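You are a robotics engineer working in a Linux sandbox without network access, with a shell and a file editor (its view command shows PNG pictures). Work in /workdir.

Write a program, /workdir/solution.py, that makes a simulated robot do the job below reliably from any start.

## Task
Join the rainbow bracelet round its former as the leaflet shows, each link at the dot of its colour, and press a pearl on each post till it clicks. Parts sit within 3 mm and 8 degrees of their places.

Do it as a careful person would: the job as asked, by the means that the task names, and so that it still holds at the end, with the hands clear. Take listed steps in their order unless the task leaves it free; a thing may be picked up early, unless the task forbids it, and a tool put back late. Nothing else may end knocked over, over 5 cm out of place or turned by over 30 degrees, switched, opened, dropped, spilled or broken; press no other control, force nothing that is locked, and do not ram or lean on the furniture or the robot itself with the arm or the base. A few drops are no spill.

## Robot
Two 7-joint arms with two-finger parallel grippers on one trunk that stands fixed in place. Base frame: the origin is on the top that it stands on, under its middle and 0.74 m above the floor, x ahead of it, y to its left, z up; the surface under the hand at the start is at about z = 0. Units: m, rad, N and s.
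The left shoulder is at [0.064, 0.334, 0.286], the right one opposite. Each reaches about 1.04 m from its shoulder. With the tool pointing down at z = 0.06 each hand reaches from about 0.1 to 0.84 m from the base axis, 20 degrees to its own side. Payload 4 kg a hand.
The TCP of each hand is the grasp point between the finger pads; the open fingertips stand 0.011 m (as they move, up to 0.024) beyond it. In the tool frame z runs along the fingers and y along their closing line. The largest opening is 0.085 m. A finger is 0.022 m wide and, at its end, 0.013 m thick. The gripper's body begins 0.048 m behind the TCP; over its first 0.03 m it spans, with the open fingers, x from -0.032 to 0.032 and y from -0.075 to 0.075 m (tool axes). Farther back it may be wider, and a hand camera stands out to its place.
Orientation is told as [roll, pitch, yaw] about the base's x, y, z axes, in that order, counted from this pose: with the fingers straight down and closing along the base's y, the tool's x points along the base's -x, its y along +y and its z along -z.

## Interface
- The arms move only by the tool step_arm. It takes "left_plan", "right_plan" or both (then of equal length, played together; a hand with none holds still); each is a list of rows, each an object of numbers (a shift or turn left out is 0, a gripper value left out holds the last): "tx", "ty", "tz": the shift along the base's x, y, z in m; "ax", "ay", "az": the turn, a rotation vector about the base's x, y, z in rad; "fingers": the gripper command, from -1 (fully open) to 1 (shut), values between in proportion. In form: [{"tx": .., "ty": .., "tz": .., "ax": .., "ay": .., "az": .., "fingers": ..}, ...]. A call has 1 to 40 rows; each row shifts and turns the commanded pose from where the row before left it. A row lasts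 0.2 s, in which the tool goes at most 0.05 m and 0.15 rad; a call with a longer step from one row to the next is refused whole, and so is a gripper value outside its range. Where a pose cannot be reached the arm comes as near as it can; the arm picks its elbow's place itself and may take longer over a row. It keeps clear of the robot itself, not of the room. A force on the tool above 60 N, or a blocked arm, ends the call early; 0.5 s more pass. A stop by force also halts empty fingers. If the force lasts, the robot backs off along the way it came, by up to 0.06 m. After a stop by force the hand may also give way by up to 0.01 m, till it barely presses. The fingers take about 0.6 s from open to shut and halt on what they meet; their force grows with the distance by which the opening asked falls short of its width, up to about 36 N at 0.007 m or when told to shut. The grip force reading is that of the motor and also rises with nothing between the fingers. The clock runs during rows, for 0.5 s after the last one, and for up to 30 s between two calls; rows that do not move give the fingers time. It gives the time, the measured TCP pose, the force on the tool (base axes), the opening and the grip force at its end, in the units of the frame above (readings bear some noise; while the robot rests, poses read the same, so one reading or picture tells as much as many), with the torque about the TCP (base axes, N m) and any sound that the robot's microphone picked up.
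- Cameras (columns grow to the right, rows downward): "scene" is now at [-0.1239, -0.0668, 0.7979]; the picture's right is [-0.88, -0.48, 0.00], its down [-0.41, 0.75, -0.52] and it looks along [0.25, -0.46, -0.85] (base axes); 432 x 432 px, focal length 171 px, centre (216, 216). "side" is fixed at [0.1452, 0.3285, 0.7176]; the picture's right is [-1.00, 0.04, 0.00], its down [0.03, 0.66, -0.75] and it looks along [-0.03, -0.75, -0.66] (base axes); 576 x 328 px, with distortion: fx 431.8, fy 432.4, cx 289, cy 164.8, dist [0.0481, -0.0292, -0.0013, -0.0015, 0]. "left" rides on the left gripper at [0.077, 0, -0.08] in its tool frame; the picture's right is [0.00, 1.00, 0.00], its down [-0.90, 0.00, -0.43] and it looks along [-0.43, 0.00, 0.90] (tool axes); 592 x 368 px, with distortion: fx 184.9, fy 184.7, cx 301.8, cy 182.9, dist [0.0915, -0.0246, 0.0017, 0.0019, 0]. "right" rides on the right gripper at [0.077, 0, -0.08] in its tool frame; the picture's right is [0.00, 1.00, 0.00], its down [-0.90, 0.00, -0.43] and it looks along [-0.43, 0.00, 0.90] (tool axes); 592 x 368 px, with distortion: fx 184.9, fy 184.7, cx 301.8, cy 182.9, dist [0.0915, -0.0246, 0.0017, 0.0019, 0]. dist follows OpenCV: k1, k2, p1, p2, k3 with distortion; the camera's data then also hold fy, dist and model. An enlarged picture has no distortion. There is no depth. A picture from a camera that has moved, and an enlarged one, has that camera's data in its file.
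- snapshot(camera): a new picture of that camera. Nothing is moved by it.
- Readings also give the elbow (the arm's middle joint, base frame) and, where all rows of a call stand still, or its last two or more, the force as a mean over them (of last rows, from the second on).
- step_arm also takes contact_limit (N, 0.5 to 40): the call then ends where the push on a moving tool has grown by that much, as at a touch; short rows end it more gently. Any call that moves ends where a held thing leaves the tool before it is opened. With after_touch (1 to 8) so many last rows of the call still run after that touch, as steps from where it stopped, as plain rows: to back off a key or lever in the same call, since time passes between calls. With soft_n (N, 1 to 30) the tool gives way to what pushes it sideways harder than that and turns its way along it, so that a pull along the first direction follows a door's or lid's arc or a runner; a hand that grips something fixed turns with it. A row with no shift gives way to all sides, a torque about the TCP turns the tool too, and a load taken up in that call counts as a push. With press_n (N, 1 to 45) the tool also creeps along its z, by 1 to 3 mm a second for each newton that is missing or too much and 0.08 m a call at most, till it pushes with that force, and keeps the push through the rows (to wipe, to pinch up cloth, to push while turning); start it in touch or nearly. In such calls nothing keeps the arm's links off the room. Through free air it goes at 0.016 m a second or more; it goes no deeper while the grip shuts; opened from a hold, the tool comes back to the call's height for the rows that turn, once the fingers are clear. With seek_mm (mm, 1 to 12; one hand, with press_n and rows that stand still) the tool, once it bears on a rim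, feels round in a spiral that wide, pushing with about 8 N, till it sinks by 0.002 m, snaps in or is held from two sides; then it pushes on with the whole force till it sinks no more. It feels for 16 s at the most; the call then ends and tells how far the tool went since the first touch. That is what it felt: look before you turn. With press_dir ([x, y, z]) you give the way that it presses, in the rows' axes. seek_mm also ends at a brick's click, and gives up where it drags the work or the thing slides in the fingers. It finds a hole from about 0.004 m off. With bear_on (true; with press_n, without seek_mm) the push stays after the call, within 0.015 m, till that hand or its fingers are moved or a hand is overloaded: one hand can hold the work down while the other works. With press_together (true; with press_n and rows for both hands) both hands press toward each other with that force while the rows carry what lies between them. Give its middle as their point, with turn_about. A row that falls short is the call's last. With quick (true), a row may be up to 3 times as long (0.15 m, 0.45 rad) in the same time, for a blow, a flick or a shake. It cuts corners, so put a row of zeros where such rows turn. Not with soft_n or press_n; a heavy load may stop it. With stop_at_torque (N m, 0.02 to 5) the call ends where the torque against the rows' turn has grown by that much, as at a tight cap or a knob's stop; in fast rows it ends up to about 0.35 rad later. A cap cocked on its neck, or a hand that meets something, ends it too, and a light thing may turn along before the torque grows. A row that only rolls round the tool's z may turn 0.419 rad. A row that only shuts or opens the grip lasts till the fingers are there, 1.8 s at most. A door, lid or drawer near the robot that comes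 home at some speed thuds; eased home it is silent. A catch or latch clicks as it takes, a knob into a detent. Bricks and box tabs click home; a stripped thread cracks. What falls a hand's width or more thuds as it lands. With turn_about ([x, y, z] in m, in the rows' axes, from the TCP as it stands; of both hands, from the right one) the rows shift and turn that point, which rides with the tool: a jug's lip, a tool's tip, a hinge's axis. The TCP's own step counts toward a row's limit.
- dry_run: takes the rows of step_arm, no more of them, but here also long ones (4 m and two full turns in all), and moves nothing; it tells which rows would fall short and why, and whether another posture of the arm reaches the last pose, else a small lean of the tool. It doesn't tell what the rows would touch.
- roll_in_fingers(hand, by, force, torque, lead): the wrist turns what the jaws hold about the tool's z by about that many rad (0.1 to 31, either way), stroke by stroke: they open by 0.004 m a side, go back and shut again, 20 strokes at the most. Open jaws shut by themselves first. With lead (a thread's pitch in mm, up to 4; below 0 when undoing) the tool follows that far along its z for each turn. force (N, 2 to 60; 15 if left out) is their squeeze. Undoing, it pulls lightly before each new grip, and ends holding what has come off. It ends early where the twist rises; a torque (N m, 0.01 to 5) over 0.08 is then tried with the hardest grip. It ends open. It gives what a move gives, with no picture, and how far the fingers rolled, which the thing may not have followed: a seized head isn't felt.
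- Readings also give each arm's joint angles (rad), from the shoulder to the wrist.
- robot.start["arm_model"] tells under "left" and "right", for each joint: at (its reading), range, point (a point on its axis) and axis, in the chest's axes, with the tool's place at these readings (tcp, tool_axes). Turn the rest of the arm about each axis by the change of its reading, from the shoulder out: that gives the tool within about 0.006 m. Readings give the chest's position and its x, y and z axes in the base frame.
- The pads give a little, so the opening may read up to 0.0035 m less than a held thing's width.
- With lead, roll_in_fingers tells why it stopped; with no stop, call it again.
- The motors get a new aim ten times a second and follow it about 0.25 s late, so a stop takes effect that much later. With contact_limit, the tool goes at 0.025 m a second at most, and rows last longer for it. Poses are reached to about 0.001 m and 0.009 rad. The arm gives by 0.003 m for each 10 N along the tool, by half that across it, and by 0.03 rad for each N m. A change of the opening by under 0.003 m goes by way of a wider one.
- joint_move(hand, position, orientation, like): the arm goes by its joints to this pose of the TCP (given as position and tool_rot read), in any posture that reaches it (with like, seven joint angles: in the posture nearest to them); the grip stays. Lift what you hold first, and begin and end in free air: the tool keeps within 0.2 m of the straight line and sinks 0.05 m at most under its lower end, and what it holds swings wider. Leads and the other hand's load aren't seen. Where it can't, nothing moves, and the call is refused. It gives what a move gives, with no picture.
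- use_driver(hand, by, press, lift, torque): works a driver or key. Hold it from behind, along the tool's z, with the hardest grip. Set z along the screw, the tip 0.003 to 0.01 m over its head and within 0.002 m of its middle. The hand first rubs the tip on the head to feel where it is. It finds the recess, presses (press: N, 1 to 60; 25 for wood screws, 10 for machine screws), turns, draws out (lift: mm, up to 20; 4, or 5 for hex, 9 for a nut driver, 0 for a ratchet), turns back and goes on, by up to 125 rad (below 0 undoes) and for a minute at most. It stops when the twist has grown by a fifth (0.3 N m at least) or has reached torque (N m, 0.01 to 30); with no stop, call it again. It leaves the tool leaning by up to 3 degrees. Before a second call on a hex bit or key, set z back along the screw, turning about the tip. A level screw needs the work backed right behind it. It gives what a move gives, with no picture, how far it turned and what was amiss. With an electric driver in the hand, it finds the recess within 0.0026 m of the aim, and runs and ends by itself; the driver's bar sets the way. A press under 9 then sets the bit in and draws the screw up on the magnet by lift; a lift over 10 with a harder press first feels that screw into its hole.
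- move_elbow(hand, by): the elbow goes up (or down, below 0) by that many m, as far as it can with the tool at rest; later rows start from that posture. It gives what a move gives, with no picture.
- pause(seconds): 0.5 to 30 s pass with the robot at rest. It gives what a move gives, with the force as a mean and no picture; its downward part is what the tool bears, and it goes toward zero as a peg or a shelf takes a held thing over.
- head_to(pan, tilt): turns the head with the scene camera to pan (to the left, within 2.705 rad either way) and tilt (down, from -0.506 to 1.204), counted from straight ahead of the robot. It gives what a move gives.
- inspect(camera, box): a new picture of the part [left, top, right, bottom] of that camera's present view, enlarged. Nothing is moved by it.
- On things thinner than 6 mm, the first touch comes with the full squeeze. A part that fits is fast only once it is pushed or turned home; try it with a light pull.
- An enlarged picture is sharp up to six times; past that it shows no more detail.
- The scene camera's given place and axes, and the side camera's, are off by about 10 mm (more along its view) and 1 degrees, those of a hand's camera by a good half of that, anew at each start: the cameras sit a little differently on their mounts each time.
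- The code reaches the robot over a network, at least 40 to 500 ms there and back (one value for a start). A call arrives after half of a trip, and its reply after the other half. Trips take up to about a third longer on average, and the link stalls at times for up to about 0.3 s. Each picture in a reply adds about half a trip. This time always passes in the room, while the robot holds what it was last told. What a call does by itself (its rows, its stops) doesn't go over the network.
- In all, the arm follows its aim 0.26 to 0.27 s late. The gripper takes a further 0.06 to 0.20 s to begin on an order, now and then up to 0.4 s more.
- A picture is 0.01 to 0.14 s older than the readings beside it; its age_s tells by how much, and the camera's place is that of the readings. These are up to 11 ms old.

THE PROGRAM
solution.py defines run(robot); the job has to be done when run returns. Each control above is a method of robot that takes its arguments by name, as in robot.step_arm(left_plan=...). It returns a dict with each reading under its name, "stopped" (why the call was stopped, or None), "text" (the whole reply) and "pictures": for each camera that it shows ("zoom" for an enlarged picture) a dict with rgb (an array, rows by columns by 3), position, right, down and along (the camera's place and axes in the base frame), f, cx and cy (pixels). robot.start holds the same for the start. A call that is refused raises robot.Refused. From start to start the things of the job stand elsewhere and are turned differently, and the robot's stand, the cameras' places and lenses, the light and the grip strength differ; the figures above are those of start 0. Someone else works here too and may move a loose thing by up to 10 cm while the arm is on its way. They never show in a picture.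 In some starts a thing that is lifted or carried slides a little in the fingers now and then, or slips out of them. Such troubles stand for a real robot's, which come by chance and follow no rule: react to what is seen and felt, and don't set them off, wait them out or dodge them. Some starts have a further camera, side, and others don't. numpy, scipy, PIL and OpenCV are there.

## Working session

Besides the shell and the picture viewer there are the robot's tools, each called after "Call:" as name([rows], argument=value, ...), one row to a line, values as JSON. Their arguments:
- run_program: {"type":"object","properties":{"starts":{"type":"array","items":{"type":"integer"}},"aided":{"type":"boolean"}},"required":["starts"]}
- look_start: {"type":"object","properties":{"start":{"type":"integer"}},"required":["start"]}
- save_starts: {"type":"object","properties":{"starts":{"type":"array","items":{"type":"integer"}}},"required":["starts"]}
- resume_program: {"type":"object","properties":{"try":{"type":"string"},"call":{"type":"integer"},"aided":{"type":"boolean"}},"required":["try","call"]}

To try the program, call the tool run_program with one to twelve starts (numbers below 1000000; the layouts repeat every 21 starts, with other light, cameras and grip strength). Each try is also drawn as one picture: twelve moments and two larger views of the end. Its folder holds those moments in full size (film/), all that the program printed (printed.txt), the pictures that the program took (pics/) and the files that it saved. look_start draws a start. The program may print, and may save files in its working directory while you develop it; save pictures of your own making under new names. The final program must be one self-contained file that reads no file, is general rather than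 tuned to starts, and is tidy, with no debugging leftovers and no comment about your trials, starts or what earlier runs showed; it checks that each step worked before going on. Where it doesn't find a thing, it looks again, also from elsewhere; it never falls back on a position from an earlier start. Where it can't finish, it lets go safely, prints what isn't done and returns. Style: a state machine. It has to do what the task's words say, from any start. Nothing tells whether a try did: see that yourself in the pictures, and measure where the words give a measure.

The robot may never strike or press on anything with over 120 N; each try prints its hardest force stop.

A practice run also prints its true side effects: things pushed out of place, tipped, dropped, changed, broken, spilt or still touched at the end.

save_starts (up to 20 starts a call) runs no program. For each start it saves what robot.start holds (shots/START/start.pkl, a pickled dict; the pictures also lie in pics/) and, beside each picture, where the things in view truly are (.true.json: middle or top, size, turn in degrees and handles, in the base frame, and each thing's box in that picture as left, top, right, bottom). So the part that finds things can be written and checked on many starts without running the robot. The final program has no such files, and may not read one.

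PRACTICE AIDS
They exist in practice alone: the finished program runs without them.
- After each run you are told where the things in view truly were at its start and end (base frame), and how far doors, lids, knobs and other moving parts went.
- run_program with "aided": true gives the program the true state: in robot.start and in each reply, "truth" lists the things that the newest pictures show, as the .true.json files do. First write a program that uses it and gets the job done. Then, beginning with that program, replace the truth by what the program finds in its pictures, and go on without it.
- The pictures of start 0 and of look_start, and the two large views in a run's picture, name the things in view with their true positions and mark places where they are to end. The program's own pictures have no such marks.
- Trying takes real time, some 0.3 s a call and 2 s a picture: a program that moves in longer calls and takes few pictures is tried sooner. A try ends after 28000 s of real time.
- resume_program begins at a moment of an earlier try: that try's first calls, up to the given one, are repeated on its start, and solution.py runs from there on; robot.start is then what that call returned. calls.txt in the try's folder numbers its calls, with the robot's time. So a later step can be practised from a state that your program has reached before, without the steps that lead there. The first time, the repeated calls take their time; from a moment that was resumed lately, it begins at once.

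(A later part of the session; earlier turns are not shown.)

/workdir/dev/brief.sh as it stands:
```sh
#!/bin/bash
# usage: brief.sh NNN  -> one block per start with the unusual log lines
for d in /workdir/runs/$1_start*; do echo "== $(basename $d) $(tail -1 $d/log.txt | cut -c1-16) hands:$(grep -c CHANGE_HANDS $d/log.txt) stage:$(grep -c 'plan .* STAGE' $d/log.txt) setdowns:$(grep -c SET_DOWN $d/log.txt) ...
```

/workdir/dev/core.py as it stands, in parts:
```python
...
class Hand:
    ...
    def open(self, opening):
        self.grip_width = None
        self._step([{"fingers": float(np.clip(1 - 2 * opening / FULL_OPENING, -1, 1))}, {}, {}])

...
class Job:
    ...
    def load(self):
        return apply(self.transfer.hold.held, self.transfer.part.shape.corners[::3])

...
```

```bash
cd /workdir; cat dev/src/50_planner.py
```

```text
# ---------------------------------------------------------------- planning

PLAY = 8 * MM  # By so much the fingers open wider than a part.
LEAST_GAP, TRAVEL_GAP = 1.0 * MM, 12 * MM
CHANGE_COST, MOST_POSES, UPRIGHT = 1.0, 1000, 25 * DEG
LEANS, YAWS, FINE_YAWS = np.arange(-60, 61, 10) * DEG, np.arange(12) * 30 * DEG, np.arange(72) * 5 * DEG
TOUCH_LEANS, TOUCH_OFFSETS = np.outer((-1, 1), (1, 7.5, 15, 22.5, 30, 37.5)).ravel() * DEG, np.array([0, 4, 7, 8.5]) * MM

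# The fingers on a part: the grip, the tool's pose, the part's pose in the tool frame, the cost, and the posture.
Hold = namedtuple("Hold", "grip tool held cost joints", defaults=[None])
# Where a part goes, how far over that it is let go, what it costs, and whether that is its seat in the bracelet.
Goal = namedtuple("Goal", "pose drop cost is_seat")
# A way to move a part, with the posture over the goal.
Transfer = namedtuple("Transfer", "hand part hold goal joints cost")


def holds(shape, place):
    """All the ways to close the fingers on a part that lies in that pose."""
    upright, floor = tilt(place) < UPRIGHT, apply(place, shape.corners)[:, 2].min()
    for grip, spin in itertools.product(shape.grips, YAWS if shape is PEARL else YAWS[::6]):
        spun = place @ turn(*spin * np.roll(grip.axis, 1))
        closing, point, reach = spun[:3, :3] @ grip.axis, apply(place, grip.point), tip_reach(grip.width)
        if abs(closing[2]) > 0.35 or (upright and grip.low is None):
            continue
        down = unit(closing * closing[2] - UP)
        side = np.cross(closing, down)
        depth = grip.point[2] - grip.low if upright else min(point[2] - floor - 1.6 * MM, 6 * MM)
        for lean in LEANS:
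            axes, options = np.column_stack([side, closing, down]) @ rotation([0, -lean, 0]), []
            sign, slope = np.copysign(1, lean), np.tan(abs(lean)) + 1e-6
            for aside, higher in grip.variants:
                # The pad's lowest corner goes where the pad's width, at the level of the point, is centred on it.
                level = depth - higher * MM
                behind, ahead = level * slope, min(level / slope, 2 * PAD_HALF_WIDTH / np.cos(lean) - level * slope)
                corner = point + level * down + side * (sign * (ahead - behind) / 2 + aside * MM)
                options.append((corner - axes @ [sign * PAD_HALF_WIDTH, 0, reach], 0.12 * (abs(aside) + 2 * higher)))
            for (up, inset, deep), edge in itertools.product(np.reshape(grip.nips, (-1, 3)) * MM, (-1, 1)):
                tcp = point + up * place[:3, 2] - axes @ [edge * (PAD_HALF_WIDTH - inset), 0, reach - deep]
                if (tcp + axes @ [sign * PAD_HALF_WIDTH, 0, reach])[2] > floor + 0.7 * MM:
                    options.append((tcp, 1.0 + 3 * MM / inset))
            for tcp, cost in options:
                tool = pose(tcp, axes)
                held = inverse(tool) @ (spun if shape is PEARL else place)
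                if upright or shape.distance(apply(inverse(held), hand_surface(grip.width + 3 * MM)[0])).min() > 1.1 * MM:
                    yield Hold(grip, tool, held, grip.cost + cost + 0.4 * abs(lean + 25 * DEG))


def raised(tools, height):
    return tools + np.multiply.outer(height, shift(z=1) - np.eye(4))


def distinct(rows):
    """The first of each group of rows that are equal when rounded, and each row's group."""
    _, first, groups = np.unique(np.round(rows) + 0.0, axis=0, return_index=True, return_inverse=True)
    return first, groups.ravel()


class Planner:
    """Chooses grips, viewpoints and ways that keep clear of all that the scene holds."""

    def __init__(self, scene):
        self.scene = scene
        self.shunned = []  # Working poses in which something went wrong.

    def hover(self, hand, tool, load=NO_LOAD):
        """The pose, raised to where the hand and its load (points in the tool frame) may travel."""
        centres, radii = laden_balls(hand.opening, load)
        lowest = (apply(tool, centres)[:, 2] - np.maximum(radii - KEEP_OFF, 0)).min()
        over_former = norm((tool[:3, 3] - self.scene.centre)[:2]) < DISC_RADIUS + 0.06
        level = (BRACELET_TOP if over_former else POST_HEIGHT + FELT_HEIGHT) + TRAVEL_GAP + 2 * MM
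        return shift(z=max(level - lowest, 0)) @ tool

    def roomy(self, hand, tool, opening, load=NO_LOAD):
        """The pose, or one close beside it, in which hand and load are well off the tall things, also with that opening."""
        asides = np.vstack([np.zeros(3), *polar(np.array([4, 8, 14, 22, 32])[:, None] * MM, YAWS)])
        tools = np.array([shift(*aside) @ tool for aside in asides])
        gaps = np.min([self.scene.tall_gaps(hand, tools, width, load) for width in (hand.opening, opening)], axis=0)
        return tools[(np.minimum(gaps, 7 * MM) - 0.1 * norm(asides)).argmax()]

    def travel(self, hand, way, load=NO_LOAD):
        """Take the arm through the postures of a way; where it strays from them, the rest is planned anew."""
        for _ in range(4):
            if all(hand.swing(joints) for joints in way):
                return
            miss, spin = difference(hand.pose, hand.arm.forward(way[-1][None])[0][0])
            if norm(miss) < 4 * MM and norm(spin) < 0.04:
                return
            way = self.route(hand, way[-1], load)
        raise Hindered("the arm keeps straying from its way")

    def travel_over(self, hand, tool, joints, load=NO_LOAD):
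        """Take the hand to the hover over a working pose, in a posture like the given one."""
        over = self.roomy(hand, self.hover(hand, tool, load), hand.opening, load)
        self.travel(hand, self.route(hand, hand.arm.follow(over[None], joints[None])[0][0], load), load)

    def way_out(self, hand, tool, load=NO_LOAD, straight=np.inf):
        """The poses that lead from a working pose to where the hand may travel: so far straight up, then to more room."""
        over = self.hover(hand, tool, load)
        return [shift(z=min(straight, over[2, 3] - tool[2, 3])) @ tool, self.roomy(hand, over, hand.opening, load)]

    def postures(self, hand, tools):
        """For each pose the posture a little over it, its cost, and the arm's gap; poses that are much alike share them."""
        first, same = distinct(tools[:, :3].reshape(-1, 12) / np.tile([0.1, 0.1, 0.1, 0.02], 3))
        below, cost = hand.arm.solve(tools[first])
        above, reached = hand.arm.follow(raised(tools[first], 50 * MM), below)
        gaps = np.minimum(self.scene.arm_gaps(hand, below), self.scene.arm_gaps(hand, above))
        return above[same], np.where(reached, cost, np.inf)[same], gaps[same]

    def assess(self, hand, part, tools, widths, play, prior, spare=0.0):
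        """The cost of each working pose on top of its prior cost, and the posture a little over it.

        The fingers open from the widths by the play. The cost is infinite where the pose can't be taken,
        or where many others promise more. spare: by how much the gaps may be narrower than usual.
        """
        first, same = distinct(np.c_[tools[:, :3].reshape(-1, 12), widths] / (0.1 * MM))
        tools, widths, least = tools[first], widths[first], LEAST_GAP - spare
        promise, (low, tall) = np.full(len(tools), np.inf), np.full((2, len(tools)), np.inf)
        np.minimum.at(promise, same, prior)
        tips = tools[:, 2, 3] + tools[:, 2, 2] * tip_reach(widths) - np.abs(tools[:, 2, 0]) * PAD_HALF_WIDTH
        free = (tools[:, 2, 2] < -0.4) & (tips > least)
        for width, more, height in itertools.product(np.unique(widths), (0, play), (0, 50 * MM)):
            chosen = free & (widths == width)
            tall[chosen] = np.minimum(tall[chosen], self.scene.tall_gaps(hand, raised(tools[chosen], height), width + more))
            free &= tall > least - spare
        free[np.argsort(np.where(free, promise, np.inf))[MOST_POSES:]] = False
        for width, height in itertools.product(np.unique(widths), (0, 8 * MM, 20 * MM)):
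            chosen = free & (widths == width)
            low[chosen] = np.minimum(low[chosen], self.scene.low_gaps(raised(tools[chosen], height), width + play, part))
            free &= low > least
        cost, joints = np.full(len(tools), np.inf), np.zeros((len(tools), 7))
        if free.any():
            joints[free], posture, arm = self.postures(hand, tools[free])
            gap = np.minimum(tall[free], arm)
            tight = np.exp(-low[free] / (2 * MM)) + np.exp(-gap / (10 * MM)) + np.exp(-gap / (2.5 * MM))
            cost[free] = np.where(arm > least, posture + 1.2 * tight, np.inf)
        for tool in self.shunned:
            cost += 1.5 * (norm(tools[:, :3, 3] - tool[:3, 3]) < 20 * MM) * (np.abs(tools - tool)[:, :3, :3].max((1, 2)) < 0.25)
        return prior + cost[same], joints[same]

    def grasps(self, hand, part):
        """The holds that the hand can take, each with its whole cost and its posture."""
        options = list(holds(part.shape, part.pose))
        if not options:
            return []
        grips, tools, _, costs, _ = zip(*options)
        costs, postures = self.assess(hand, part, np.array(tools), np.array([grip.width for grip in grips]), PLAY, np.array(costs))
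        costs += 0.08 * np.abs(postures - hand.joints).max(1)
        return [hold._replace(cost=cost, joints=joints) for hold, cost, joints in zip(options, costs, postures) if np.isfinite(cost)]

    def transfer(self, hand, part, grasps, goals, spare=0.0):
        """The best way to bring a part to one of the goals with one of the grasps; None if there is none."""
        if not grasps or not goals:
            return None
        places = np.array([shift(z=goal.drop) @ goal.pose for goal in goals])
        puts = (places @ np.array([inverse(hold.held) for hold in grasps])[:, None]).reshape(-1, 4, 4)
        widths, starts = (np.repeat(values, len(goals), 0) for values in zip(*[(hold.grip.width, hold.joints) for hold in grasps]))
        prior = np.add.outer([hold.cost for hold in grasps], [goal.cost for goal in goals]).ravel()
        costs, joints = self.assess(hand, part, puts, widths, PLAY, prior, spare)
        costs += 0.2 * np.abs(joints - starts).max(1)
        best = costs.argmin()
        if np.isinf(costs[best]):
            return None
        return Transfer(hand, part, grasps[best // len(goals)], goals[best % len(goals)], joints[best], costs[best])

    def stopovers(self, hand, part, seats):
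        """Goals on free spots of the table, from which the hand can bring the part to its seat with a new grip."""
        options = [hold._replace(tool=shift(z=seat.drop) @ hold.tool, cost=hold.cost + seat.cost)
                   for seat in seats[:3] for hold in holds(part.shape, seat.pose)]
        grips, tools, _, costs, _ = zip(*options)
        costs = self.assess(hand, part, np.array(tools), np.array([grip.width for grip in grips]), PLAY, np.array(costs))[0]
        chosen = []
        for k in np.argsort(costs):
            if np.isfinite(costs[k]) and all(np.abs(tools[k] - tools[other])[:3, :3].max() > 0.3 for other in chosen):
                chosen.append(k)
        places = [pose(spot, rotation(yaw * UP)) for spot in self.scene.free_spots(part) for yaw in YAWS]
        totals, each = np.full(len(places), np.inf), np.ones(len(places))
        for k in chosen[:3] if places else ():
            picks = np.array(places) @ inverse(options[k].held)
            totals = np.minimum(totals, self.assess(hand, part, picks, each * grips[k].width, PLAY, each * costs[k])[0])
        return [Goal(places[k], 0.0, totals[k], False) for k in np.argsort(totals)[:60] if np.isfinite(totals[k])]

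    def rightings(self, hand, part):
        """Goals on free spots where a fallen part, let go, settles on its foot.

        Dearer ones leave it on its side, such that the hand can next take it from its top end, or as it is.
        """
        shape, goals = part.shape, []
        spots = np.array([pose(spot, rotation(yaw * UP)) for spot in self.scene.free_spots(part)[:3] for yaw in YAWS])
        rolls = [(askew * DEG, 3 + 0.08 * askew) for askew in ((0, 12, 22, 30) if shape is PEARL else (0, 10))]
        rolls += [(90 * DEG, 6), (105 * DEG, 6.3)] + [(np.pi, 12)] * int(tilt(part.pose) > 150 * DEG)
        for (roll, cost), sign in itertools.product(rolls, (-1, 1)) if len(spots) else ():
            lying, costs = resting(shape, turn(y=sign * roll), 0.0), np.full(len(spots), float(cost))
            if 45 * DEG < roll < 135 * DEG:
                hold = min(holds(shape, lying), key=lambda hold: hold.cost + 5 * abs(hold.held[2, 2] + np.cos(roll - 50 * DEG)))
                costs = self.assess(hand, part, spots @ hold.tool, np.full(len(spots), hold.grip.width), PLAY, costs)[0]
            goals += [Goal(spots[k] @ lying, drop, costs[k] + 200 * drop, False)
                      for k in np.flatnonzero(np.isfinite(costs)) for drop in (0.5 * MM, 3.5 * MM)]
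        return goals

    def choose(self, hands, parts, seats):
        """The best next move toward one of the seats: straight there, or to where the part can be gripped anew.

        The first of the hands is at work; the other costs more, as they have to change places.
        """
        grasps = functools.lru_cache(maxsize=None)(self.grasps)
        upright = [part for part in parts if tilt(part.pose) < UPRIGHT]

        def moves():
            for hand, part in itertools.product(hands, upright):
                yield self.transfer(hand, part, grasps(hand, part), seats), CHANGE_COST * (hand is not hands[0])
            for part, last in itertools.product(upright[:2], hands):
                stopovers = self.stopovers(last, part, seats)
                for first in hands:
                    changes = (first is not hands[0]) + (last is not first)
                    yield self.transfer(first, part, grasps(first, part), stopovers), CHANGE_COST * changes + 0.5 + 2 * part.stopovers
            for hand, part in itertools.product(hands, parts):
                if part not in upright:
                    yield self.transfer(hand, part, grasps(hand, part), self.rightings(hand, part)), CHANGE_COST * (hand is not hands[0])

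        best, least, content = None, np.inf, 2.0
        for move, extra in moves():
            if move and move.cost + extra < least:
                best, least = move, move.cost + extra
            content += 1.0 / len(parts)
            if least < content:
                break
        return best

    def touch(self, hands, part, stroke=np.zeros(3)):
        """The best way for shut fingertips to bear on a part's top, all along a stroke: hand, pose, and posture over that."""
        corners, tools, prior, options = apply(part.pose, part.shape.corners), [], [], []
        for yaw, lean in itertools.product(FINE_YAWS, TOUCH_LEANS):
            axes = tool_axes(yaw, lean)
            local = (corners - part.middle) @ axes
            contact = local[local[:, 2] < local[:, 2].min() + (0.1 if part.shape is PEARL else 1.5) * MM].mean(0)
            ahead = unit(stroke @ axes * [1, 1, 0]) if stroke.any() else np.array([np.sign(lean), 0, 0])
            for offset in TOUCH_OFFSETS:
                tools.append(pose(part.middle, axes) @ shift(*contact + offset * ahead - tip_reach(0.0) * UP))
                # Fingertips that lean against the stroke would squeeze the part out the other way.
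                prior.append(2 * abs(lean) + 100 * offset + 10 * max(-axes[:, 2] @ unit(stroke), 0))
        for hand in hands:
            costs = np.array(prior)
            for way in {tuple(stroke), (0, 0, 0)}:
                costs, joints = self.assess(hand, part, shift(*way) @ np.array(tools), np.zeros(len(tools)), 0.0, costs,
                                            LEAST_GAP * stroke.any())
            costs += 0.2 * np.abs(joints - hand.joints).max(1) + 3 * CHANGE_COST * (hand is not hands[0])
            options.append((costs.min(), hand, tools[costs.argmin()], joints[costs.argmin()]))
        cost, *best = min(options, key=lambda option: option[0])
        if np.isinf(cost):
            raise Hindered(f"the fingertips can't get at the {part.kind} part")
        return best

    def stroke(self, part):
        """The level way along which a part in a corner gains the most room."""
        strokes = polar(np.array([12, 24])[:, None] * MM, FINE_YAWS[::3]).reshape(-1, 3)
        body = apply(part.pose, part.shape.corners) + 1.5 * MM * UP
        ways = body + strokes[:, None, None] * np.linspace(0.2, 1, 5)[:, None, None]
        blocked = self.scene.low_distance(ways, 5 * MM, part).min((1, 2)) < -1.5 * MM
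        round_about = part.middle + 3 * MM * UP + polar(part.shape.radius + np.array([5, 12, 20])[:, None] * MM, YAWS).reshape(-1, 3)
        low = (self.scene.low_distance(round_about + strokes[:, None], 5 * MM, part) > 0).mean(1)
        tall = np.minimum(self.scene.tall_distance(part.middle + strokes), 0.1)
        return strokes[(low + 5 * tall - blocked).argmax()]

    def way_to_look(self, hand, target, distance, radius, slant, unlike):
        """A way to where the camera sees a target of that radius at a slant, turned unlike earlier poses; or None."""
        ray = np.array([-np.sin(18 * DEG), 0, np.cos(18 * DEG)])
        turns = list(itertools.product(np.arange(12) * 30 * DEG, np.array([-20, 0, -40, 15, -60]) * DEG, (1.0, 1.3)))
        tools = np.array([pose(target, tool_axes(yaw, lean)) @ shift(*-(hand.camera_on_tool[:3, 3] + ray * distance * farther))
                          for yaw, lean, farther in turns])
        joints, cost = hand.arm.solve(tools)
        eyes = carried(tools, hand.camera_on_tool[None, :3, 3])
        rim = target + polar(radius, np.arange(8) * 45 * DEG)
        hidden = 1 - self.scene.in_sight(eyes, np.vstack([rim, [target] * 4]), hand).mean(1)
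        cost += 6 * hidden + [(0.8 + 3 * slant) * abs(lean + 18 * DEG + slant) + 3 * (farther - 1) for _, lean, farther in turns]
        cost += 0.3 * np.abs(joints - hand.joints).max(1)
        for tool in unlike:
            cost += 4 * np.maximum(1 - Rotation.from_matrix(tools[:, :3, :3] @ tool[:3, :3].T).magnitude() / (70 * DEG), 0)
        cost[(self.scene.travel_gaps(hand, joints) < TRAVEL_GAP) | (hidden > 0.6)] = np.inf
        for best in np.argsort(cost)[:min(4, np.isfinite(cost).sum())]:
            with contextlib.suppress(Hindered):
                return self.route(hand, joints[best])
        return None

    def route(self, hand, goal_joints, load=NO_LOAD):
        """Postures on a free way to the given one; from each to the next all joints move evenly."""
        ends = np.array([hand.joints, goal_joints])
        end_tools, end_gaps = hand.arm.forward(ends)[0], self.scene.travel_gaps(hand, ends, load)

        def clear(joints):
            away = norm(hand.arm.forward(joints)[0][:, None, :3, 3] - end_tools[:, :3, 3])
            needed = np.minimum((end_gaps - 2 * MM + 0.1 * away).min(1), TRAVEL_GAP)
            return self.scene.travel_gaps(hand, joints, load) >= needed

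        def detours():
            tools = [shift(z=height) @ tool for tool in end_tools for height in (0.02, 0.05, 0.1, 0.2, 0.3)]
            tools += [tool @ shift(z=-back) for tool in end_tools for back in (0.06, 0.15)]
            seeds = list(np.repeat(ends, 5, axis=0)) + list(np.repeat(ends, 2, axis=0))
            for share in (0.0, 0.25, 0.5, 0.75, 1.0):
                seed, place = np.array([1 - share, share]) @ ends, np.array([1 - share, share]) @ end_tools[:, :3, 3]
                for twist, height, aside in itertools.product({0.0, share, 1.0}, (0.01, 0.08, 0.2, 0.33),
                                                              [np.zeros(3), *polar([0.06, 0.14] * 4, np.arange(8) * 45 * DEG)]):
                    seeds.append(np.r_[seed[:6], np.array([1 - twist, twist]) @ ends[:, 6]])
                    tools.append(pose(place + aside + height * UP, hand.arm.forward(seeds[-1][None])[0][0, :3, :3]))
            joints, reached = hand.arm.follow(np.array(tools), seeds)
            return joints[reached & clear(joints)]

        @functools.lru_cache(maxsize=None)
        def passable(a, b):
            return clear(np.linspace(nodes[a], nodes[b], int(np.abs(nodes[b] - nodes[a]).max() / 0.02) + 2)).all()

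        nodes = ends
        if not passable(0, 1):
            nodes = np.vstack([ends, detours()])
        tips = hand.arm.forward(nodes)[0][:, :3, 3]
        turns, moves = np.abs(nodes[:, None] - nodes).max(2), norm(tips[:, None] - tips)
        legs = turns + 2 * moves + 0.2 * (turns > 0)
        # A load is carried low, so that it has not far to fall.
        climb = 15 * bool(len(load)) * np.maximum(tips[:, 2] - end_tools[:, 2, 3].max(), 0)
        lengths = legs[0][:, None] + legs + legs[1] + np.maximum.outer(climb, climb)
        first, last = (clear(np.linspace(end, nodes, 8).reshape(-1, 7)).reshape(8, -1).all(0) for end in ends)
        lengths[~np.outer(first, last)] = np.inf
        ways = np.argsort(lengths, axis=None)[:np.isfinite(lengths).sum()]
        for way in ways[np.unique(np.geomspace(1, len(ways), 400).astype(int)) - 1] if len(ways) else ():
            a, b = divmod(way, len(nodes))
            if passable(0, a) and passable(b, 1) and passable(a, b):
                return [joints for m, n in ((0, a), (a, b), (b, 1)) if m != n
                        for joints in np.linspace(nodes[m], nodes[n], int(max(turns[m, n] / 1.6, moves[m, n] / 0.22)) + 2)[1:]]
        raise Hindered("there is no free way")
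```

```bash
cd /workdir; cat dev/src/60_job.py
```

```text
# ---------------------------------------------------------------- the job

CLEAR_HEIGHT, OVER_PINS = 0.34, PIN_HEIGHT + 2.5 * MM
MOST_ATTEMPTS, MOST_TROUBLES = 16, 40
# Where a part is aimed on each further try to set it over its posts or pins.
TRIALS = np.array([(0, 0, 0), (0, 0, 0), *polar(0.9 * MM, np.array([0, 180, 90, 270]) * DEG)])

Step = namedtuple("Step", "name kind seat")


class Job:
    """The state machine. Each state is a method that does one thing, checks it, and returns the next state."""

    def __init__(self, robot):
        readings = dict(robot.start)
        self.robot, self.hands = robot, [Hand(robot, side, readings) for side in ("left", "right")]
        self.scene = Scene(self.hands)
        self.planner = Planner(self.scene)
        self.lookout = Lookout(robot, self.scene, self.planner)
        self.rough_centre, self.formers = None, {}
        self.step = self.part = self.transfer = None
        self.risked = None  # The working pose that the hand is bound for, to be shunned if that goes wrong.
        self.bracelet_views = []
        self.attempts, self.troubles, self.trial = Counter(), 0, 0

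    def run(self):
        state = self.get_ready
        while state:
            try:
                state = state()
            except (Hindered, self.robot.Refused) as trouble:
                print(f"{state.__name__}: {trouble}")
                self.troubles += 1
                state = self.recover if self.troubles < MOST_TROUBLES + 3 else None
        left = [step.name for step in self.open_steps()] if self.scene.former is not None else ["the former wasn't found"]
        print("Not done: " + ", ".join(left) if left else "The bracelet is finished.")

    @property
    def hand(self):
        """The hand at work; the other is parked."""
        return self.hands[0]

    @property
    def load(self):
        return apply(self.transfer.hold.held, self.transfer.part.shape.corners[::3])

    def steps(self):
        """The leaflet's steps. Of the posts, those in the tightest corner get their pearls first."""
        former = self.scene.former
        posts = sorted(enumerate(pearl_seats(former), 1), key=lambda post: self.scene.tall_distance(post[1][:3, 3]).round(2))
        return ([Step(f"{colour} link", colour, seat_of(former, colour)) for colour in ("red", *LEAFLET_ORDER)]
                + [Step(f"pearl {number}", "pearl", seat) for number, seat in posts])

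    def in_seat(self, part):
        aside, above = mismatch(part, self.scene.seat(part))
        return aside < 3 * MM and above < (6 * MM if part.shape is PEARL else 1.5 * MM) and tilt(part.pose) < UPRIGHT

    def seated_in(self, step):
        return [part for part in self.scene.known_parts
                if part.seated and part.kind == step.kind and mismatch(part, step.seat)[0] < 12 * MM]

    def open_steps(self):
        return [step for step in self.steps() if not any(part.clicked or step.kind != "pearl" for part in self.seated_in(step))]

    def loose_parts(self):
        return [part for part in self.scene.parts if part.kind == self.step.kind and not part.seated]

    def seats(self):
        """The ways in which the part of this step can be left in its seat.

        Close by something tall, the hand gains room if the part leans away from it; let go, the part rights itself.
        """
        kind, seat = self.step.kind, self.scene.on_posts(self.step.kind, self.step.seat)
        if kind == "pearl":
            angles = np.arange(72) * 5 * DEG
            tightest = angles[self.scene.tall_distance(apply(seat, polar(0.01, angles))).argmin()]
            return ([Goal(seat @ turn(z=yaw), 0.0, 0.0, True) for yaw in YAWS]
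                    + [Goal(seat @ turn(z=tightest + yaw) @ turn(x=roll, y=-askew), 4 * MM, 1 + 6 * np.hypot(roll, askew), True)
                       for yaw, roll, askew in itertools.product(*np.array([(-4, 0, 4), (-5, 0, 5), (10, 12.5, 15)]) * DEG)])
        if kind in POST_COLOURS:
            places = [resting(POST_LINK, seat @ turn(y=-askew * DEG), seat[2, 3]) for askew in (0, 5, 8)]
            gaps = self.scene.tall_distance(carried(raised(np.array(places), OVER_PINS), POST_LINK.corners)).min(1) - LOAD_MARGIN
            return [Goal(place, 0.0, 9 * tilt(place) + 3 * np.exp(-gap / (1.5 * MM)), True) for place, gap in zip(places, gaps)]
        # Fingers on a hole link's ends have to let go over its neighbours; it then slides down the posts.
        return [Goal(seat, drop, 30 * drop, True) for drop in (0.0, 11.5 * MM)]

    def park(self, hand):
        self.planner.travel(hand, self.planner.route(hand, np.r_[PARKED, hand.joints[6]]))

    def set_fingers(self, opening):
        """Open or shut the empty fingers, where there is room for that."""
        hand = self.hand
        roomy = self.planner.roomy(hand, hand.aim, opening)
        if not np.allclose(roomy, hand.aim):
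            hand.move([roomy], 8 * MM)
        hand.open(opening)

    def bring_fingertips(self, tool, joints):
        """Bring the shut fingers to just over a working pose, and return that place."""
        hand, before = self.hand, shift(z=3 * MM) @ tool
        self.set_fingers(0.0)
        self.risked, self.bracelet_views = tool, []
        self.planner.travel_over(hand, tool, joints)
        if not hand.feel([shift(z=-6 * MM) @ self.planner.hover(hand, before), before], TOUCH_FORCE):
            raise Hindered("the fingertips met something on their way down")
        return before

    def measure_load(self):
        """See how the part sits in the fingers; tell whether it is seen there."""
        hand, (_, part, hold, *_) = self.hand, self.transfer
        held = self.lookout.find_in_fingers(hand, part, hold.held)
        if held is not None:
            self.transfer, part.pose = self.transfer._replace(hold=hold._replace(held=held)), hand.pose @ held
        return held is not None

    def redirect(self, goals, spare=0.0):
        """Make the best of these goals that of the part in the fingers; tell whether one of them can be reached."""
        hand, (_, part, hold, *_) = self.hand, self.transfer
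        transfer = self.planner.transfer(hand, part, [hold._replace(cost=0.0, joints=hand.joints)], goals, spare)
        self.transfer = transfer or self.transfer
        return transfer is not None

    # ---- states: getting ready

    def get_ready(self):
        """Raise both hands, find the former with the head, and park the arm that stands nearer to it."""
        for hand in self.hands:
            if hand.pose[2, 3] < CLEAR_HEIGHT:
                hand.rise(CLEAR_HEIGHT - hand.pose[2, 3])
        self.rough_centre = self.lookout.scan_for_former()
        if self.rough_centre is None:
            for hand in self.hands:
                self.park(hand)
            self.rough_centre = self.lookout.scan_for_former()
        if self.rough_centre is None:
            return None
        self.hands.sort(key=lambda hand: -norm(hand.arm.foot - self.rough_centre))
        self.park(self.hands[1])
        return self.take_over

    def take_over(self):
        """Let the working hand measure the former, once, and see the scene as its camera does."""
        scene, hand = self.scene, self.hand
        if not hand.calibrated:
            self.formers[hand] = self.lookout.calibrate(hand, self.rough_centre)
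            if not hand.calibrated:
                raise Hindered("the former's dots could not be measured")
        earlier, scene.former, self.bracelet_views = scene.former, self.formers[hand], []
        if earlier is None:
            starter = scene.links["red"]
            starter.pose, starter.seated = seat_of(scene.former, "red"), True
            return self.choose
        for part in scene.known_parts:
            part.pose = scene.former @ inverse(earlier) @ part.pose
        return self.choose

    def change_hands(self):
        self.park(self.hand)
        self.hands.reverse()
        return self.take_over

    # ---- states: moving one part

    def choose(self):
        """Plan the next move for the first step that is still open."""
        for part in self.scene.known_parts:
            part.seated = part.seated or self.in_seat(part)
        steps = self.open_steps()
        links = [step for step in steps if step.kind != "pearl"]
        steps = [step for step in links[:1] or steps if self.attempts[step.name] < MOST_ATTEMPTS]
        if not steps or self.troubles >= MOST_TROUBLES:
            return self.check_all
        self.step = steps[0]
        self.attempts[self.step.name] += 1
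        if self.seated_in(self.step):
            return self.press_on
        parts = sorted((part for part in self.loose_parts() if part.pose is not None),
                       key=lambda part: norm(part.middle - self.step.seat[:3, 3]))
        if not parts:
            return self.search
        if norm(parts[0].middle - self.scene.centre) < DISC_RADIUS and self.attempts[self.step.name] < MOST_ATTEMPTS / 2:
            del parts[1:]  # What has fallen on the former is in the way, and goes first.
        self.transfer = self.planner.choose(self.hands, parts, self.seats())
        self.part = self.transfer.part if self.transfer else parts[0]
        if self.transfer is None:
            return self.search if any(self.planner.grasps(hand, self.part) for hand in self.hands) else self.drag
        return self.approach if self.transfer.hand is self.hand else self.change_hands

    def search(self):
        self.scene.forget_loose_parts()
        self.set_fingers(FULL_OPENING)
        if not self.lookout.search(self.hand, self.loose_parts()):
            self.attempts[self.step.name] += MOST_ATTEMPTS // 2
        return self.choose

    def examine(self):
        """Look closely at where the part was last."""
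        part, self.risked = self.part, None
        self.set_fingers(FULL_OPENING)
        self.lookout.examine(self.hand, part, part.middle)
        return self.search if part.pose is None else self.choose

    def approach(self):
        """Bring the open fingers over the part and see whether it still lies as planned."""
        hand, (_, part, hold, *_) = self.hand, self.transfer
        self.set_fingers(hold.grip.width + PLAY)
        self.risked = hold.tool
        self.planner.travel_over(hand, hold.tool, hold.joints)
        planned = part.pose = hold.tool @ hold.held
        found = self.lookout.find_again(hand, part)
        if found is None:
            return self.examine
        part.pose = found
        return self.pick if mismatch(part, planned)[0] < 3.5 * MM else self.choose

    def pick(self):
        hand, (_, part, hold, *_) = self.hand, self.transfer
        tool = part.pose @ inverse(hold.held)
        if hand.feel([shift(z=-6 * MM) @ self.planner.hover(hand, tool), tool], TOUCH_FORCE):
            hand.grip()
            if -3 * MM < hand.opening - hold.grip.width < 1.5 * MM:
                self.risked, self.trial = None, 0
                hand.move(self.planner.way_out(hand, hand.aim, self.load), 8 * MM)
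                return self.carry
            hand.open(hold.grip.width + PLAY)
        raise Hindered(f"the fingers did not close on the {part.kind} part as planned")

    def carry(self):
        hand, (_, _, hold, goal, joints, _) = self.hand, self.transfer
        self.risked = shift(z=goal.drop) @ goal.pose @ inverse(hold.held)
        self.planner.travel_over(hand, self.risked, joints, self.load)
        return self.align

    def align(self):
        """See how the part sits in the fingers and where the posts stand, and aim accordingly."""
        hand, scene, goal = self.hand, self.scene, self.transfer.goal
        if not self.measure_load():
            return self.let_go
        part = self.transfer.part
        if goal.is_seat and part.shape is not POST_LINK:
            view = hand.look(scene.centre + LINK_HEIGHT * UP, 0.12)
            view.screens.append(Part(part.kind, part.pose).hides)
            self.lookout.measure_seated(self.bracelet_views + [view], [scene.links[colour] for colour in POST_COLOURS], ON_PINS)
            goal = goal._replace(pose=scene.on_posts(part.kind, goal.pose))
        return self.set_down if self.redirect([goal], LEAST_GAP) else self.replan

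    def replan(self):
        """Find another goal for the part as it is held."""
        hand, part, planner = self.hand, self.part, self.planner
        if self.transfer.goal.drop and not self.transfer.goal.is_seat:
            choices = [lambda: planner.rightings(hand, part)]
        else:
            choices = [self.seats, lambda: planner.stopovers(hand, part, self.seats())]
        self.trial += 1
        if self.trial < len(TRIALS) and any(self.redirect(goals()) for goals in choices):
            return self.carry
        return self.let_go

    def set_down(self):
        """Lower the part by touch. How deep it gets tells whether it has gone over its posts or pins."""
        hand, (_, part, hold, goal, *_) = self.hand, self.transfer
        tool = shift(*TRIALS[self.trial] + goal.drop * UP) @ goal.pose @ inverse(hold.held)
        straight = OVER_PINS if part.shape is POST_LINK else np.inf
        over, beside = self.planner.way_out(hand, tool, self.load, straight)
        way_in = [beside, over] if part.shape is POST_LINK else [shift(z=-6 * MM) @ over]
        self.bracelet_views = []
        let_fall = goal.is_seat and goal.drop
        hand.feel(way_in + [shift(z=0 if let_fall else -4 * MM - goal.drop) @ tool], TOUCH_FORCE, 2.5 * MM)
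        pressed = goal.is_seat and part.shape is PEARL and not let_fall
        if hand.pose[2, 3] - tool[2, 3] < (1.8 * MM if goal.is_seat and not pressed else 4 * MM):
            if pressed:
                hand.push_home()
            return self.release
        hand.move(self.planner.way_out(hand, hand.aim, self.load, straight), 6 * MM)
        self.trial += 1
        return self.align if self.trial < len(TRIALS) else self.let_go

    def release(self):
        hand, (_, part, hold, goal, *_) = self.hand, self.transfer
        hand.open(hold.grip.width + PLAY)
        part.pose = self.scene.on_posts(part.kind, self.step.seat) if goal.is_seat else goal.pose
        part.seated, part.clicked, self.risked = goal.is_seat, hand.clicked, None
        hand.move(self.planner.way_out(hand, hand.aim), 6 * MM)
        if goal.is_seat:
            return self.inspect
        part.stopovers += 1
        return self.examine if goal.drop else self.choose

    def press_on(self):
        """Press a pearl that sits loosely on its post with the shut fingertips."""
        pearl = self.seated_in(self.step)[0]
        pearl.pose = shift(z=CLICK_TRAVEL) @ self.step.seat
        hand, tool, joints = self.planner.touch(self.hands, pearl)
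        if hand is not self.hand:
            return self.change_hands
        before = self.bring_fingertips(tool, joints)
        hand.clicked = False
        for _ in range(2):
            hand.feel([shift(z=-4 * MM) @ tool], TOUCH_FORCE, 1.5 * MM)
            home = hand.bear_down()
            hand.move([before], 4 * MM)
            if home:
                break
        hand.move(self.planner.way_out(hand, before), 6 * MM)
        pearl.clicked, self.risked = True, None
        if not hand.clicked:
            self.planner.shunned.append(tool)
        return self.inspect_closely

    def drag(self):
        """Draw a part that can't be gripped where it lies to more room, with the shut fingertips on its top.

        The strokes begin short, since a part that rolls lags behind the fingers.
        """
        part, stroke = self.part, self.planner.stroke(self.part)
        hand, tool, joints = self.planner.touch(self.hands, part, stroke)
        if hand is not self.hand:
            return self.change_hands
        before = self.bring_fingertips(tool, joints)
        for share in (0.2, 0.4, 0.7):
            hand.feel([before, shift(z=-4 * MM) @ tool], TOUCH_FORCE / 2, 1.5 * MM)
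            bearing_on = shift(z=-2.5 * MM) @ hand.aim
            hand.feel([bearing_on, shift(*share * stroke) @ bearing_on], FIRM_PUSH, 2 * MM)
            hand.rise(8 * MM)
        hand.move(self.planner.way_out(hand, hand.aim), 6 * MM)
        part.pose, self.risked = shift(*0.8 * stroke) @ part.pose, None
        return self.examine

    # ---- states: checking and recovering

    def misplaced(self, views):
        """The parts of the bracelet that these pictures don't show in their seats."""
        seated = [part for part in self.scene.parts if part.seated]
        unseen = self.lookout.measure_seated(views, seated, IN_SEAT)
        return [part for part in seated if part in unseen or not self.in_seat(part)]

    def inspect(self):
        self.bracelet_views = [self.hand.look(self.scene.centre + LINK_HEIGHT * UP, 0.12)]
        return self.inspect_closely if self.part in self.misplaced(self.bracelet_views) else self.choose

    def inspect_closely(self):
        """Look at the bracelet from two sides. What isn't in its seat counts as a loose part; a high pearl hasn't clicked."""
        hand, centre = self.hand, self.scene.centre + LINK_HEIGHT * UP
        self.set_fingers(FULL_OPENING)
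        self.bracelet_views = [hand.look(centre, 0.12) for _ in self.lookout.views_round(hand, centre, (0.19, 0.19), 0.05)]
        for part in self.misplaced(self.bracelet_views):
            print(f"the {part.kind} part isn't in its seat")
            part.pose, part.seated = None, False
        for pearl in self.scene.pearls:
            pearl.clicked &= pearl.seated and mismatch(pearl, self.scene.seat(pearl))[1] < CLICK_TRAVEL / 2
        return self.choose

    def recover(self):
        """After a step that failed: go on with what is still held, or get the fingers free and look at everything anew."""
        hand = self.hand
        hand.rest()
        if self.risked is not None:
            self.planner.shunned.append(self.risked)
            self.risked = None
        if self.scene.former is None:
            return self.get_ready
        if not hand.calibrated:
            return self.take_over
        if hand.grip_width is not None and hand.opening > 3 * MM:
            hand.grip_width = hand.opening
            hand.move(self.planner.way_out(hand, hand.aim, self.load), 6 * MM)
            return self.replan if self.measure_load() else self.let_go
        hand.grip_width = None
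        hand.move(self.planner.way_out(hand, hand.aim), 6 * MM)
        self.scene.forget_loose_parts()
        return self.inspect_closely

    def let_go(self):
        """Put whatever the fingers hold gently down on the bare table."""
        hand, (_, part, hold, *_) = self.hand, self.transfer
        part.pose = hand.pose @ hold.held
        places = [resting(part.shape, pose(spot) @ turn(z=yaw) @ shift(*-part.middle) @ part.pose, spot[2])
                  for spot in self.scene.free_spots(part) for yaw in YAWS]
        if self.redirect([Goal(place, 5 * MM, 0.0, False) for place in places], LEAST_GAP):
            tool = self.transfer.goal.pose @ inverse(hold.held)
            self.planner.travel_over(hand, tool, self.transfer.joints, self.load)
        hand.feel([shift(z=-hand.pose[2, 3]) @ hand.aim], TOUCH_FORCE, 3 * MM)
        hand.open(hand.opening + PLAY)
        return self.recover

    def check_all(self):
        """Look over the finished work once more, then take the hand away."""
        before = len(self.open_steps())
        self.inspect_closely()
        if len(self.open_steps()) > before and self.troubles < MOST_TROUBLES:
            return self.choose
        next(self.lookout.views_round(self.hand, self.scene.centre, (0.4, 0.3), 0.0), None)
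        return None


def run(robot):
    Job(robot).run()
```

```bash
cd /workdir; cat dev/src/55_lookout.py
```

```text
# ---------------------------------------------------------------- looking

# Scores of fits: of a link among its neighbours, of a part in the fingers, of a loose link, a pearl, and a pearl that stands.
SEATED_FIT, HELD_FIT, LINK_FIT, PEARL_FIT, STANDING_FIT = 0.33, 0.45, 0.55, 0.7, 0.85


def best_fit(fits):
    return max(fits, key=lambda fit: fit.score, default=Fit(None, 0.0))


def pearl_stands(view, fit):
    """Whether the fit of an upright pearl is beyond doubt, and no hole shows on its top."""
    return fit.score > STANDING_FIT and hole_evidence([view], pearl_at(apply(fit.pose, PEARL.middle), 0.0, np.pi)) < 0.05


def mismatch(part, place):
    """How far the part's joints, or a pearl's foot, lie from where that pose would have them: aside and above."""
    points = np.zeros((1, 3)) if part.shape is PEARL else part.shape.joints
    offsets = apply(part.pose, points) - apply(place, points)
    return norm(offsets[:, :2]).max(), offsets[:, 2].max()


class Lookout:
    """Takes pictures and keeps the scene up to date with them."""

    def __init__(self, robot, scene, planner):
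        self.robot, self.scene, self.planner = robot, scene, planner

    def head_view(self):
        return View(self.robot.snapshot(camera="scene")["pictures"]["scene"])

    def scan_for_former(self):
        """Roughly where the former stands; the head turns till it sees it."""
        place = spot_former(self.head_view())
        for pan, tilt_down in itertools.product((0.0, -1.1, 1.1, -2.2, 2.2), (1.05, 0.6)):
            if place is None:
                self.robot.head_to(pan=pan, tilt=tilt_down)
                place = spot_former(self.head_view())
        return place

    def views_round(self, hand, target, distances, radius, slant=0.0):
        """Bring the camera to one viewpoint after another, each turned unlike those before."""
        taken = []
        for distance in distances:
            way = self.planner.way_to_look(hand, target, distance, radius, slant, taken)
            if way:
                self.planner.travel(hand, way)
                taken.append(hand.pose)
                yield distance

    def calibrate(self, hand, centre):
        """Measure how the hand's camera sits, and the former's pose as that camera tells it; None if that fails."""
        scene, sightings, overviews, centre = self.scene, [], [self.head_view()], centre.copy()
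        for distance in self.views_round(hand, centre, (0.4, 0.19, 0.19, 0.19, 0.4, 0.22, 0.4, 0.25), 0.06):
            view = hand.look(centre, 0.16 if sightings else 0.22)
            found = find_former(view)
            if found:
                former = found[0]
                sightings.append((view, found[1]))
                centre[:] = former[:3, 3]
            if distance > 0.3:
                overviews.append(hand.look())
            if scene.leaflet is None and sightings:
                scene.leaflet = find_leaflet(overviews, centre)
            if len(sightings) >= 4 and distance > 0.3:
                hand.mount, former, misfit = calibrate(sightings, former)
                if misfit < 0.7:
                    for view in overviews[1:]:
                        view.remount(hand.mount)
                    if not any(other.calibrated for other in scene.hands):
                        scene.leaflet = find_leaflet(overviews, centre)
                    hand.calibrated = True
                    return former
        return None

    def search(self, hand, wanted):
        """Look for all parts whose places aren't known, ever farther afield; tell whether one of those wanted is found."""
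        scene = self.scene
        rounds = [(scene.centre, (0.4, 0.4, 0.4), 2), (scene.centre, (0.3, 0.4, 0.3), 12)]
        rounds += [(scene.centre + polar(0.22, angle), (0.3, 0.3), 8) for angle in np.arange(6) * 60 * DEG]
        for number, (target, distances, spare_spots) in enumerate(rounds):
            doubtful, examined = [], []
            for _ in self.views_round(hand, target, distances, 0.15):
                doubtful += self.survey(hand, spare_spots)
                if len(scene.known_parts) + sum(score > STANDING_FIT for score, _, _ in doubtful) >= len(scene.parts):
                    break
            for _, kind, point in sorted(doubtful, key=lambda sighting: -sighting[0]):
                if scene.missing(kind) and len(examined) < 6 and all(norm(point - other) > 12 * MM for other in examined):
                    examined.append(point)
                    self.examine(hand, scene.missing(kind)[0], point)
            if len(scene.known_parts) == len(scene.parts) or (number and any(part.pose is not None for part in wanted)):
                return True
        return False

    def spots(self, hand, view, kind):
        """Where a picture shows what may be a part of that kind, apart from those that are known."""
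        scene = self.scene
        known = np.array([part.middle for part in scene.known_parts if part.kind == kind] + list(dot_places(scene.former)))
        return [point for point in (spot_pearls(view) if kind == "pearl" else spot_links(view, kind))
                if norm(point - scene.centre) < 0.6 and scene.in_sight(view.eye, point, hand)
                and view.off_sight(known if kind != "pearl" else known[:-6], point).min(initial=1) > 6 * MM
                and not any(hides(point[None], view.eye)[0] for hides in view.screens)]

    def survey(self, hand, spare_spots):
        """Note the bare table and the parts that stand in sight; return what may be a fallen part: score, kind, place."""
        scene, view, doubtful = self.scene, hand.look(), []
        self.note_bare_table(view)
        for kind in (*RING_COLOURS, "pearl"):
            count = len(scene.missing(kind))
            for point in self.spots(hand, view, kind)[:count + spare_spots] if count else ():
                if scene.missing(kind):
                    fit, standing = self.identify(hand.look(point, 0.09), kind, point)
                    if standing:
                        part = scene.missing(kind)[0]
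                        part.pose, part.examined = fit.pose, False
                    elif fit.score > LINK_FIT:
                        doubtful.append((fit.score, kind, apply(fit.pose, shape_of(kind).middle)))
        return doubtful

    def note_bare_table(self, view):
        scene, steps, table = self.scene, np.arange(-0.3, 0.301, 0.02), table_mask(view, self.scene.centre)
        spots = np.array([(x, y, 0) for x in steps for y in steps]) + (*scene.centre[:2], scene.table)
        round_about = np.vstack([polar(radius, np.arange(12) * 30 * DEG) for radius in (0.01, 0.03, 0.05)])
        bare = View.sample(table, view.project(spots[:, None] + round_about)).mean(1) > 0.97
        scene.bare_table = np.vstack([scene.bare_table, spots[bare]])

    def identify(self, view, kind, point):
        """The fit of a part that is seen near a point, and whether it plainly stands upright: on the table, a pearl on the felt."""
        scene = self.scene
        aside = norm((point - scene.centre)[:2]) > DISC_RADIUS + 0.01
        if kind == "pearl":
            white, ground = (View.sample(view.hsv[..., 2], view.project(centre + polar(radius, YAWS)))
                             for centre, radius in ((point, 4 * MM), (point * [1, 1, 0], 14 * MM)))
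            on_felt = aside and np.median(ground) < 0.55 * np.median(white)
            floor = scene.table + (FELT_HEIGHT * on_felt if aside else DISC_HEIGHT)
            fit = fit_shape([view], kind, pearl_at(view.on_plane(view.project(point), floor + PEARL.middle[2])), ON_LEVEL_GROUND)
            return fit, on_felt and pearl_stands(view, fit)
        guesses = link_guesses(view, kind, point, scene.table + DISC_HEIGHT * (not aside))
        upright = best_fit(fit_shape([view], kind, guess, ON_LEVEL_GROUND) for guess in guesses[:2])
        if upright.score > 0.62:
            return upright, aside
        return best_fit(fit_shape([view], kind, guess, ANYHOW) for guess in guesses), False

    def examine(self, hand, part, point):
        """Find out from above and from two sides how a part lies near a point; if it isn't there, its place is unknown."""
        scene, part.pose, part.examined = self.scene, None, True
        views = [hand.look(point, 0.08) for _ in self.views_round(hand, point, (0.2,), 0.02)]
        spots = self.spots(hand, views[0], part.kind)[:3] if views else []
        if not spots:
            return
        line = np.array([views[0].on_plane(views[0].project(min(spots, key=lambda spot: norm(spot - point))), scene.table + z)
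                         for z in np.arange(5, 45) * MM])
        point = line[np.abs(line[:, 2] - point[2]).argmin()]
        views += [hand.look(point, 0.08) for _ in self.views_round(hand, point, (0.2, 0.2), 0.02, 42 * DEG)]
        misses = [np.min([view.off_sight(line, spot) for spot in self.spots(hand, view, part.kind)[:5]] + [np.full(len(line), 6 * MM)], 0)
                  for view in views[1:]]
        middle = line[(sum(misses) + 0.02 * norm(line - point)).argmin()]
        if part.shape is PEARL:
            fit = fit_pearl(views, middle, scene.known_parts)
        else:
            floors = [scene.table] + [middle[2] - 8 * MM] * int(middle[2] > scene.table + 12 * MM)
            fit = best_fit(fit_shape(views, part.kind, guess, ANYHOW, WIDEST_SEARCH, scene.known_parts)
                           for floor in floors for guess in link_guesses(views[0], part.kind, middle, floor))
        if fit.score > (PEARL_FIT if part.shape is PEARL else LINK_FIT):
            part.pose = fit.pose

    def find_again(self, hand, part):
        """The part's pose, as seen from right over it; None if it no longer lies there as it did."""
        view = hand.look(part.middle, 0.07)
        others = [other for other in self.scene.known_parts if other is not part]
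        freedom = (3, 3, 0.3, 0.4, 0.4, 0.1) if part.shape is PEARL else ON_LEVEL_GROUND
        fit = fit_shape([view], part.kind, part.pose, freedom, WIDEST_SEARCH, others)
        found = pearl_stands(view, fit) if part.shape is PEARL and not part.examined else fit.score > LINK_FIT
        return fit.pose if found else None

    def find_in_fingers(self, hand, part, held):
        """The part's pose in the tool frame; None if it isn't seen there."""
        middle = apply(held, part.shape.middle)
        view = hand.look(apply(hand.pose, middle), 0.06)
        start, axes = view.tool @ held, view.tool[:3, :3]
        if part.shape is PEARL:
            # Neither its turn nor its distance from the camera shows in its round outline.
            sight = unit(apply(view.tool, middle) - view.eye)
            across = unit(np.cross(axes[:, 1], sight))
            fit = fit_shape([view], part.kind, start, ACROSS_SIGHT, WIDEST_SEARCH, axes=np.c_[across, np.cross(sight, across), sight])
        else:
            fit = twisted = fit_shape([view], part.kind, start, IN_FINGERS, NARROW_SEARCH, axes=axes)
            for _ in range(2):
                twisted = fit_shape([view], part.kind, twisted.pose, TWISTED, WIDE_SEARCH[1:], axes=axes)
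            fit = twisted if twisted.score > fit.score + 0.005 else fit
            if fit.score < 0.72:
                slides = [shift(*middle + (x * MM, 0, z * MM)) @ turn(y=angle * DEG) @ shift(*-middle) @ held
                          for x, z, angle in itertools.product((0, -3, 3), (0, 3), (0, -14, 14))]
                slid = best_fit(fit_shape([view], part.kind, view.tool @ slide, SLID, axes=axes) for slide in slides)
                fit = slid if slid.score > fit.score + 0.06 else fit
        return inverse(view.tool) @ fit.pose if fit.score > HELD_FIT else None

    def measure_seated(self, views, parts, freedom):
        """Bring the poses of parts in the bracelet up to date; return those that aren't seen there.

        What the links have in common of their heights over their seats is the camera's error, and is taken off.
        """
        scene, unseen = self.scene, []
        for part in parts:
            others = [other for other in scene.known_parts if other is not part and other.seated]
            fit = fit_shape(views, part.kind, scene.seat(part), freedom, WIDE_SEARCH[1:], others)
            if fit.score > (PEARL_FIT if part.shape is PEARL else SEATED_FIT):
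                part.pose = fit.pose
            else:
                unseen.append(part)
        seen = [part for part in parts if part not in unseen]
        error = np.median([0.0] + [mismatch(part, scene.seat(part))[1] for part in seen if part.shape is not PEARL])
        for part in seen:
            part.pose = shift(z=-error) @ part.pose
        return unseen
```

```bash
cd /workdir; bash dev/brief.sh 034 170 12; python3 - <<'E'
import pickle,numpy as np
for s in (96,104,117,125,71,56,57,58):
    D=pickle.load(open(f'runs/034_start{s}/data.pkl','rb'))
    M=D['moves']; print(s,len(M),'total t',sum(m[1]-m[0] for m in M).round(0) if hasattr(sum(m[1]-m[0] for m in M),'round') else round(sum(m[1]-m[0] for m in M)), 'max dev',max(np.abs(m[3]-m[4]).max() for m in M).round(2))
E
```

```text
== 034_start104 1305.5 c455 END hands:4 stage:5 setdowns:10 picks:13 searches:3 close:3 | CUT at limit
 384.5 c145     < joint_move stopped: stopped (right hand): the held thing left the tool; the commanded pose is now the measured one
 387.2 c145   !! Hindered the part has slipped from its grip
 473.9 c185   examine green [ 169. -177.   10.] (177.9 -169.9 11.2 | -84.7 85.4 135.9) tilt 90 best 0.75 v55  [] 7.8s
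 582.6 c219   examine green [ 270. -330.    9.] (276.4 -340.7 10.9 | 90.1 85.4 -149.6) tilt 90 best 0.75 v60  [] 10.1s
 688.6 c252   examine green [ 214. -462.   10.] (217.4 -457.5 0.6 | -0.3 -0.3 -117.5) tilt 0 best 0.81 v66  [] 17.0s
 745.4 c269     < step_arm stopped: stopped in row 9 (right hand): the held thing left the tool; the commanded pose is now the measured one
 748.4 c269   !! Hindered the part has slipped from its grip
 835.8 c310   examine green [ 252. -442.    3.] (242.1 -439.3 2.9 | 3.5 -72.4 160.1) tilt 72 best 0.77 v84  [] 8.4s
 935.6 c340   examine green [ 235. -441.   11.] (234.8 -438.9 0.5 | -0.3 -0.3 -90.1) tilt 0 best 0.84 v89  [] 9.0s
== 034_start117 1078.9 c423 END hands:2 stage:1 setdowns:12 picks:12 searches:2 close:4 | The bracelet is finished.
 947.7 c368   examine pearl [ 181. -366.   19.] (181.6 -364.7 34.3 | 0.0 0.1 -30.0) tilt 0 best 0.87 v89  [] 10.7s
== 034_start125  924.2 c377 END hands:2 stage:1 setdowns:12 picks:12 searches:2 close:3 | The bracelet is finished.
 300.0 c130   no plan 1.3s
 300.0 c130   !! Hindered the fingertips can't get at the green part
== 034_start56  627.5 c286 END hands:0 stage:2 setdowns:13 picks:13 searches:1 close:1 | The bracelet is finished.
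== 034_start57  660.8 c311 END hands:3 stage:0 setdowns:12 picks:11 searches:1 close:1 | The bracelet is finished.
== 034_start58  700.4 c324 END hands:1 stage:2 setdowns:13 picks:13 searches:1 close:1 | The bracelet is finished.
== 034_start71  543.8 c259 END hands:0 stage:0 setdowns:12 picks:11 searches:1 close:1 | The bracelet is finished.
== 034_start96 1250.8 c453 END hands:4 stage:1 setdowns:16 picks:12 searches:2 close:3 | The bracelet is finished.
1211.8 c444   examine purple [ 149. -307.   20.] (147.9 -310.2 12.7 | 0.8 2.3 105.2) tilt 2 best 0.61 v109 [] 13.5s
96 147 total t 645 max dev 0.19
104 162 total t 740 max dev 0.18
117 120 total t 493 max dev 0.15
125 116 total t 447 max dev 0.12
71 60 total t 191 max dev 0.11
56 72 total t 231 max dev 0.11
57 101 total t 333 max dev 0.18
58 96 total t 312 max dev 0.14
```

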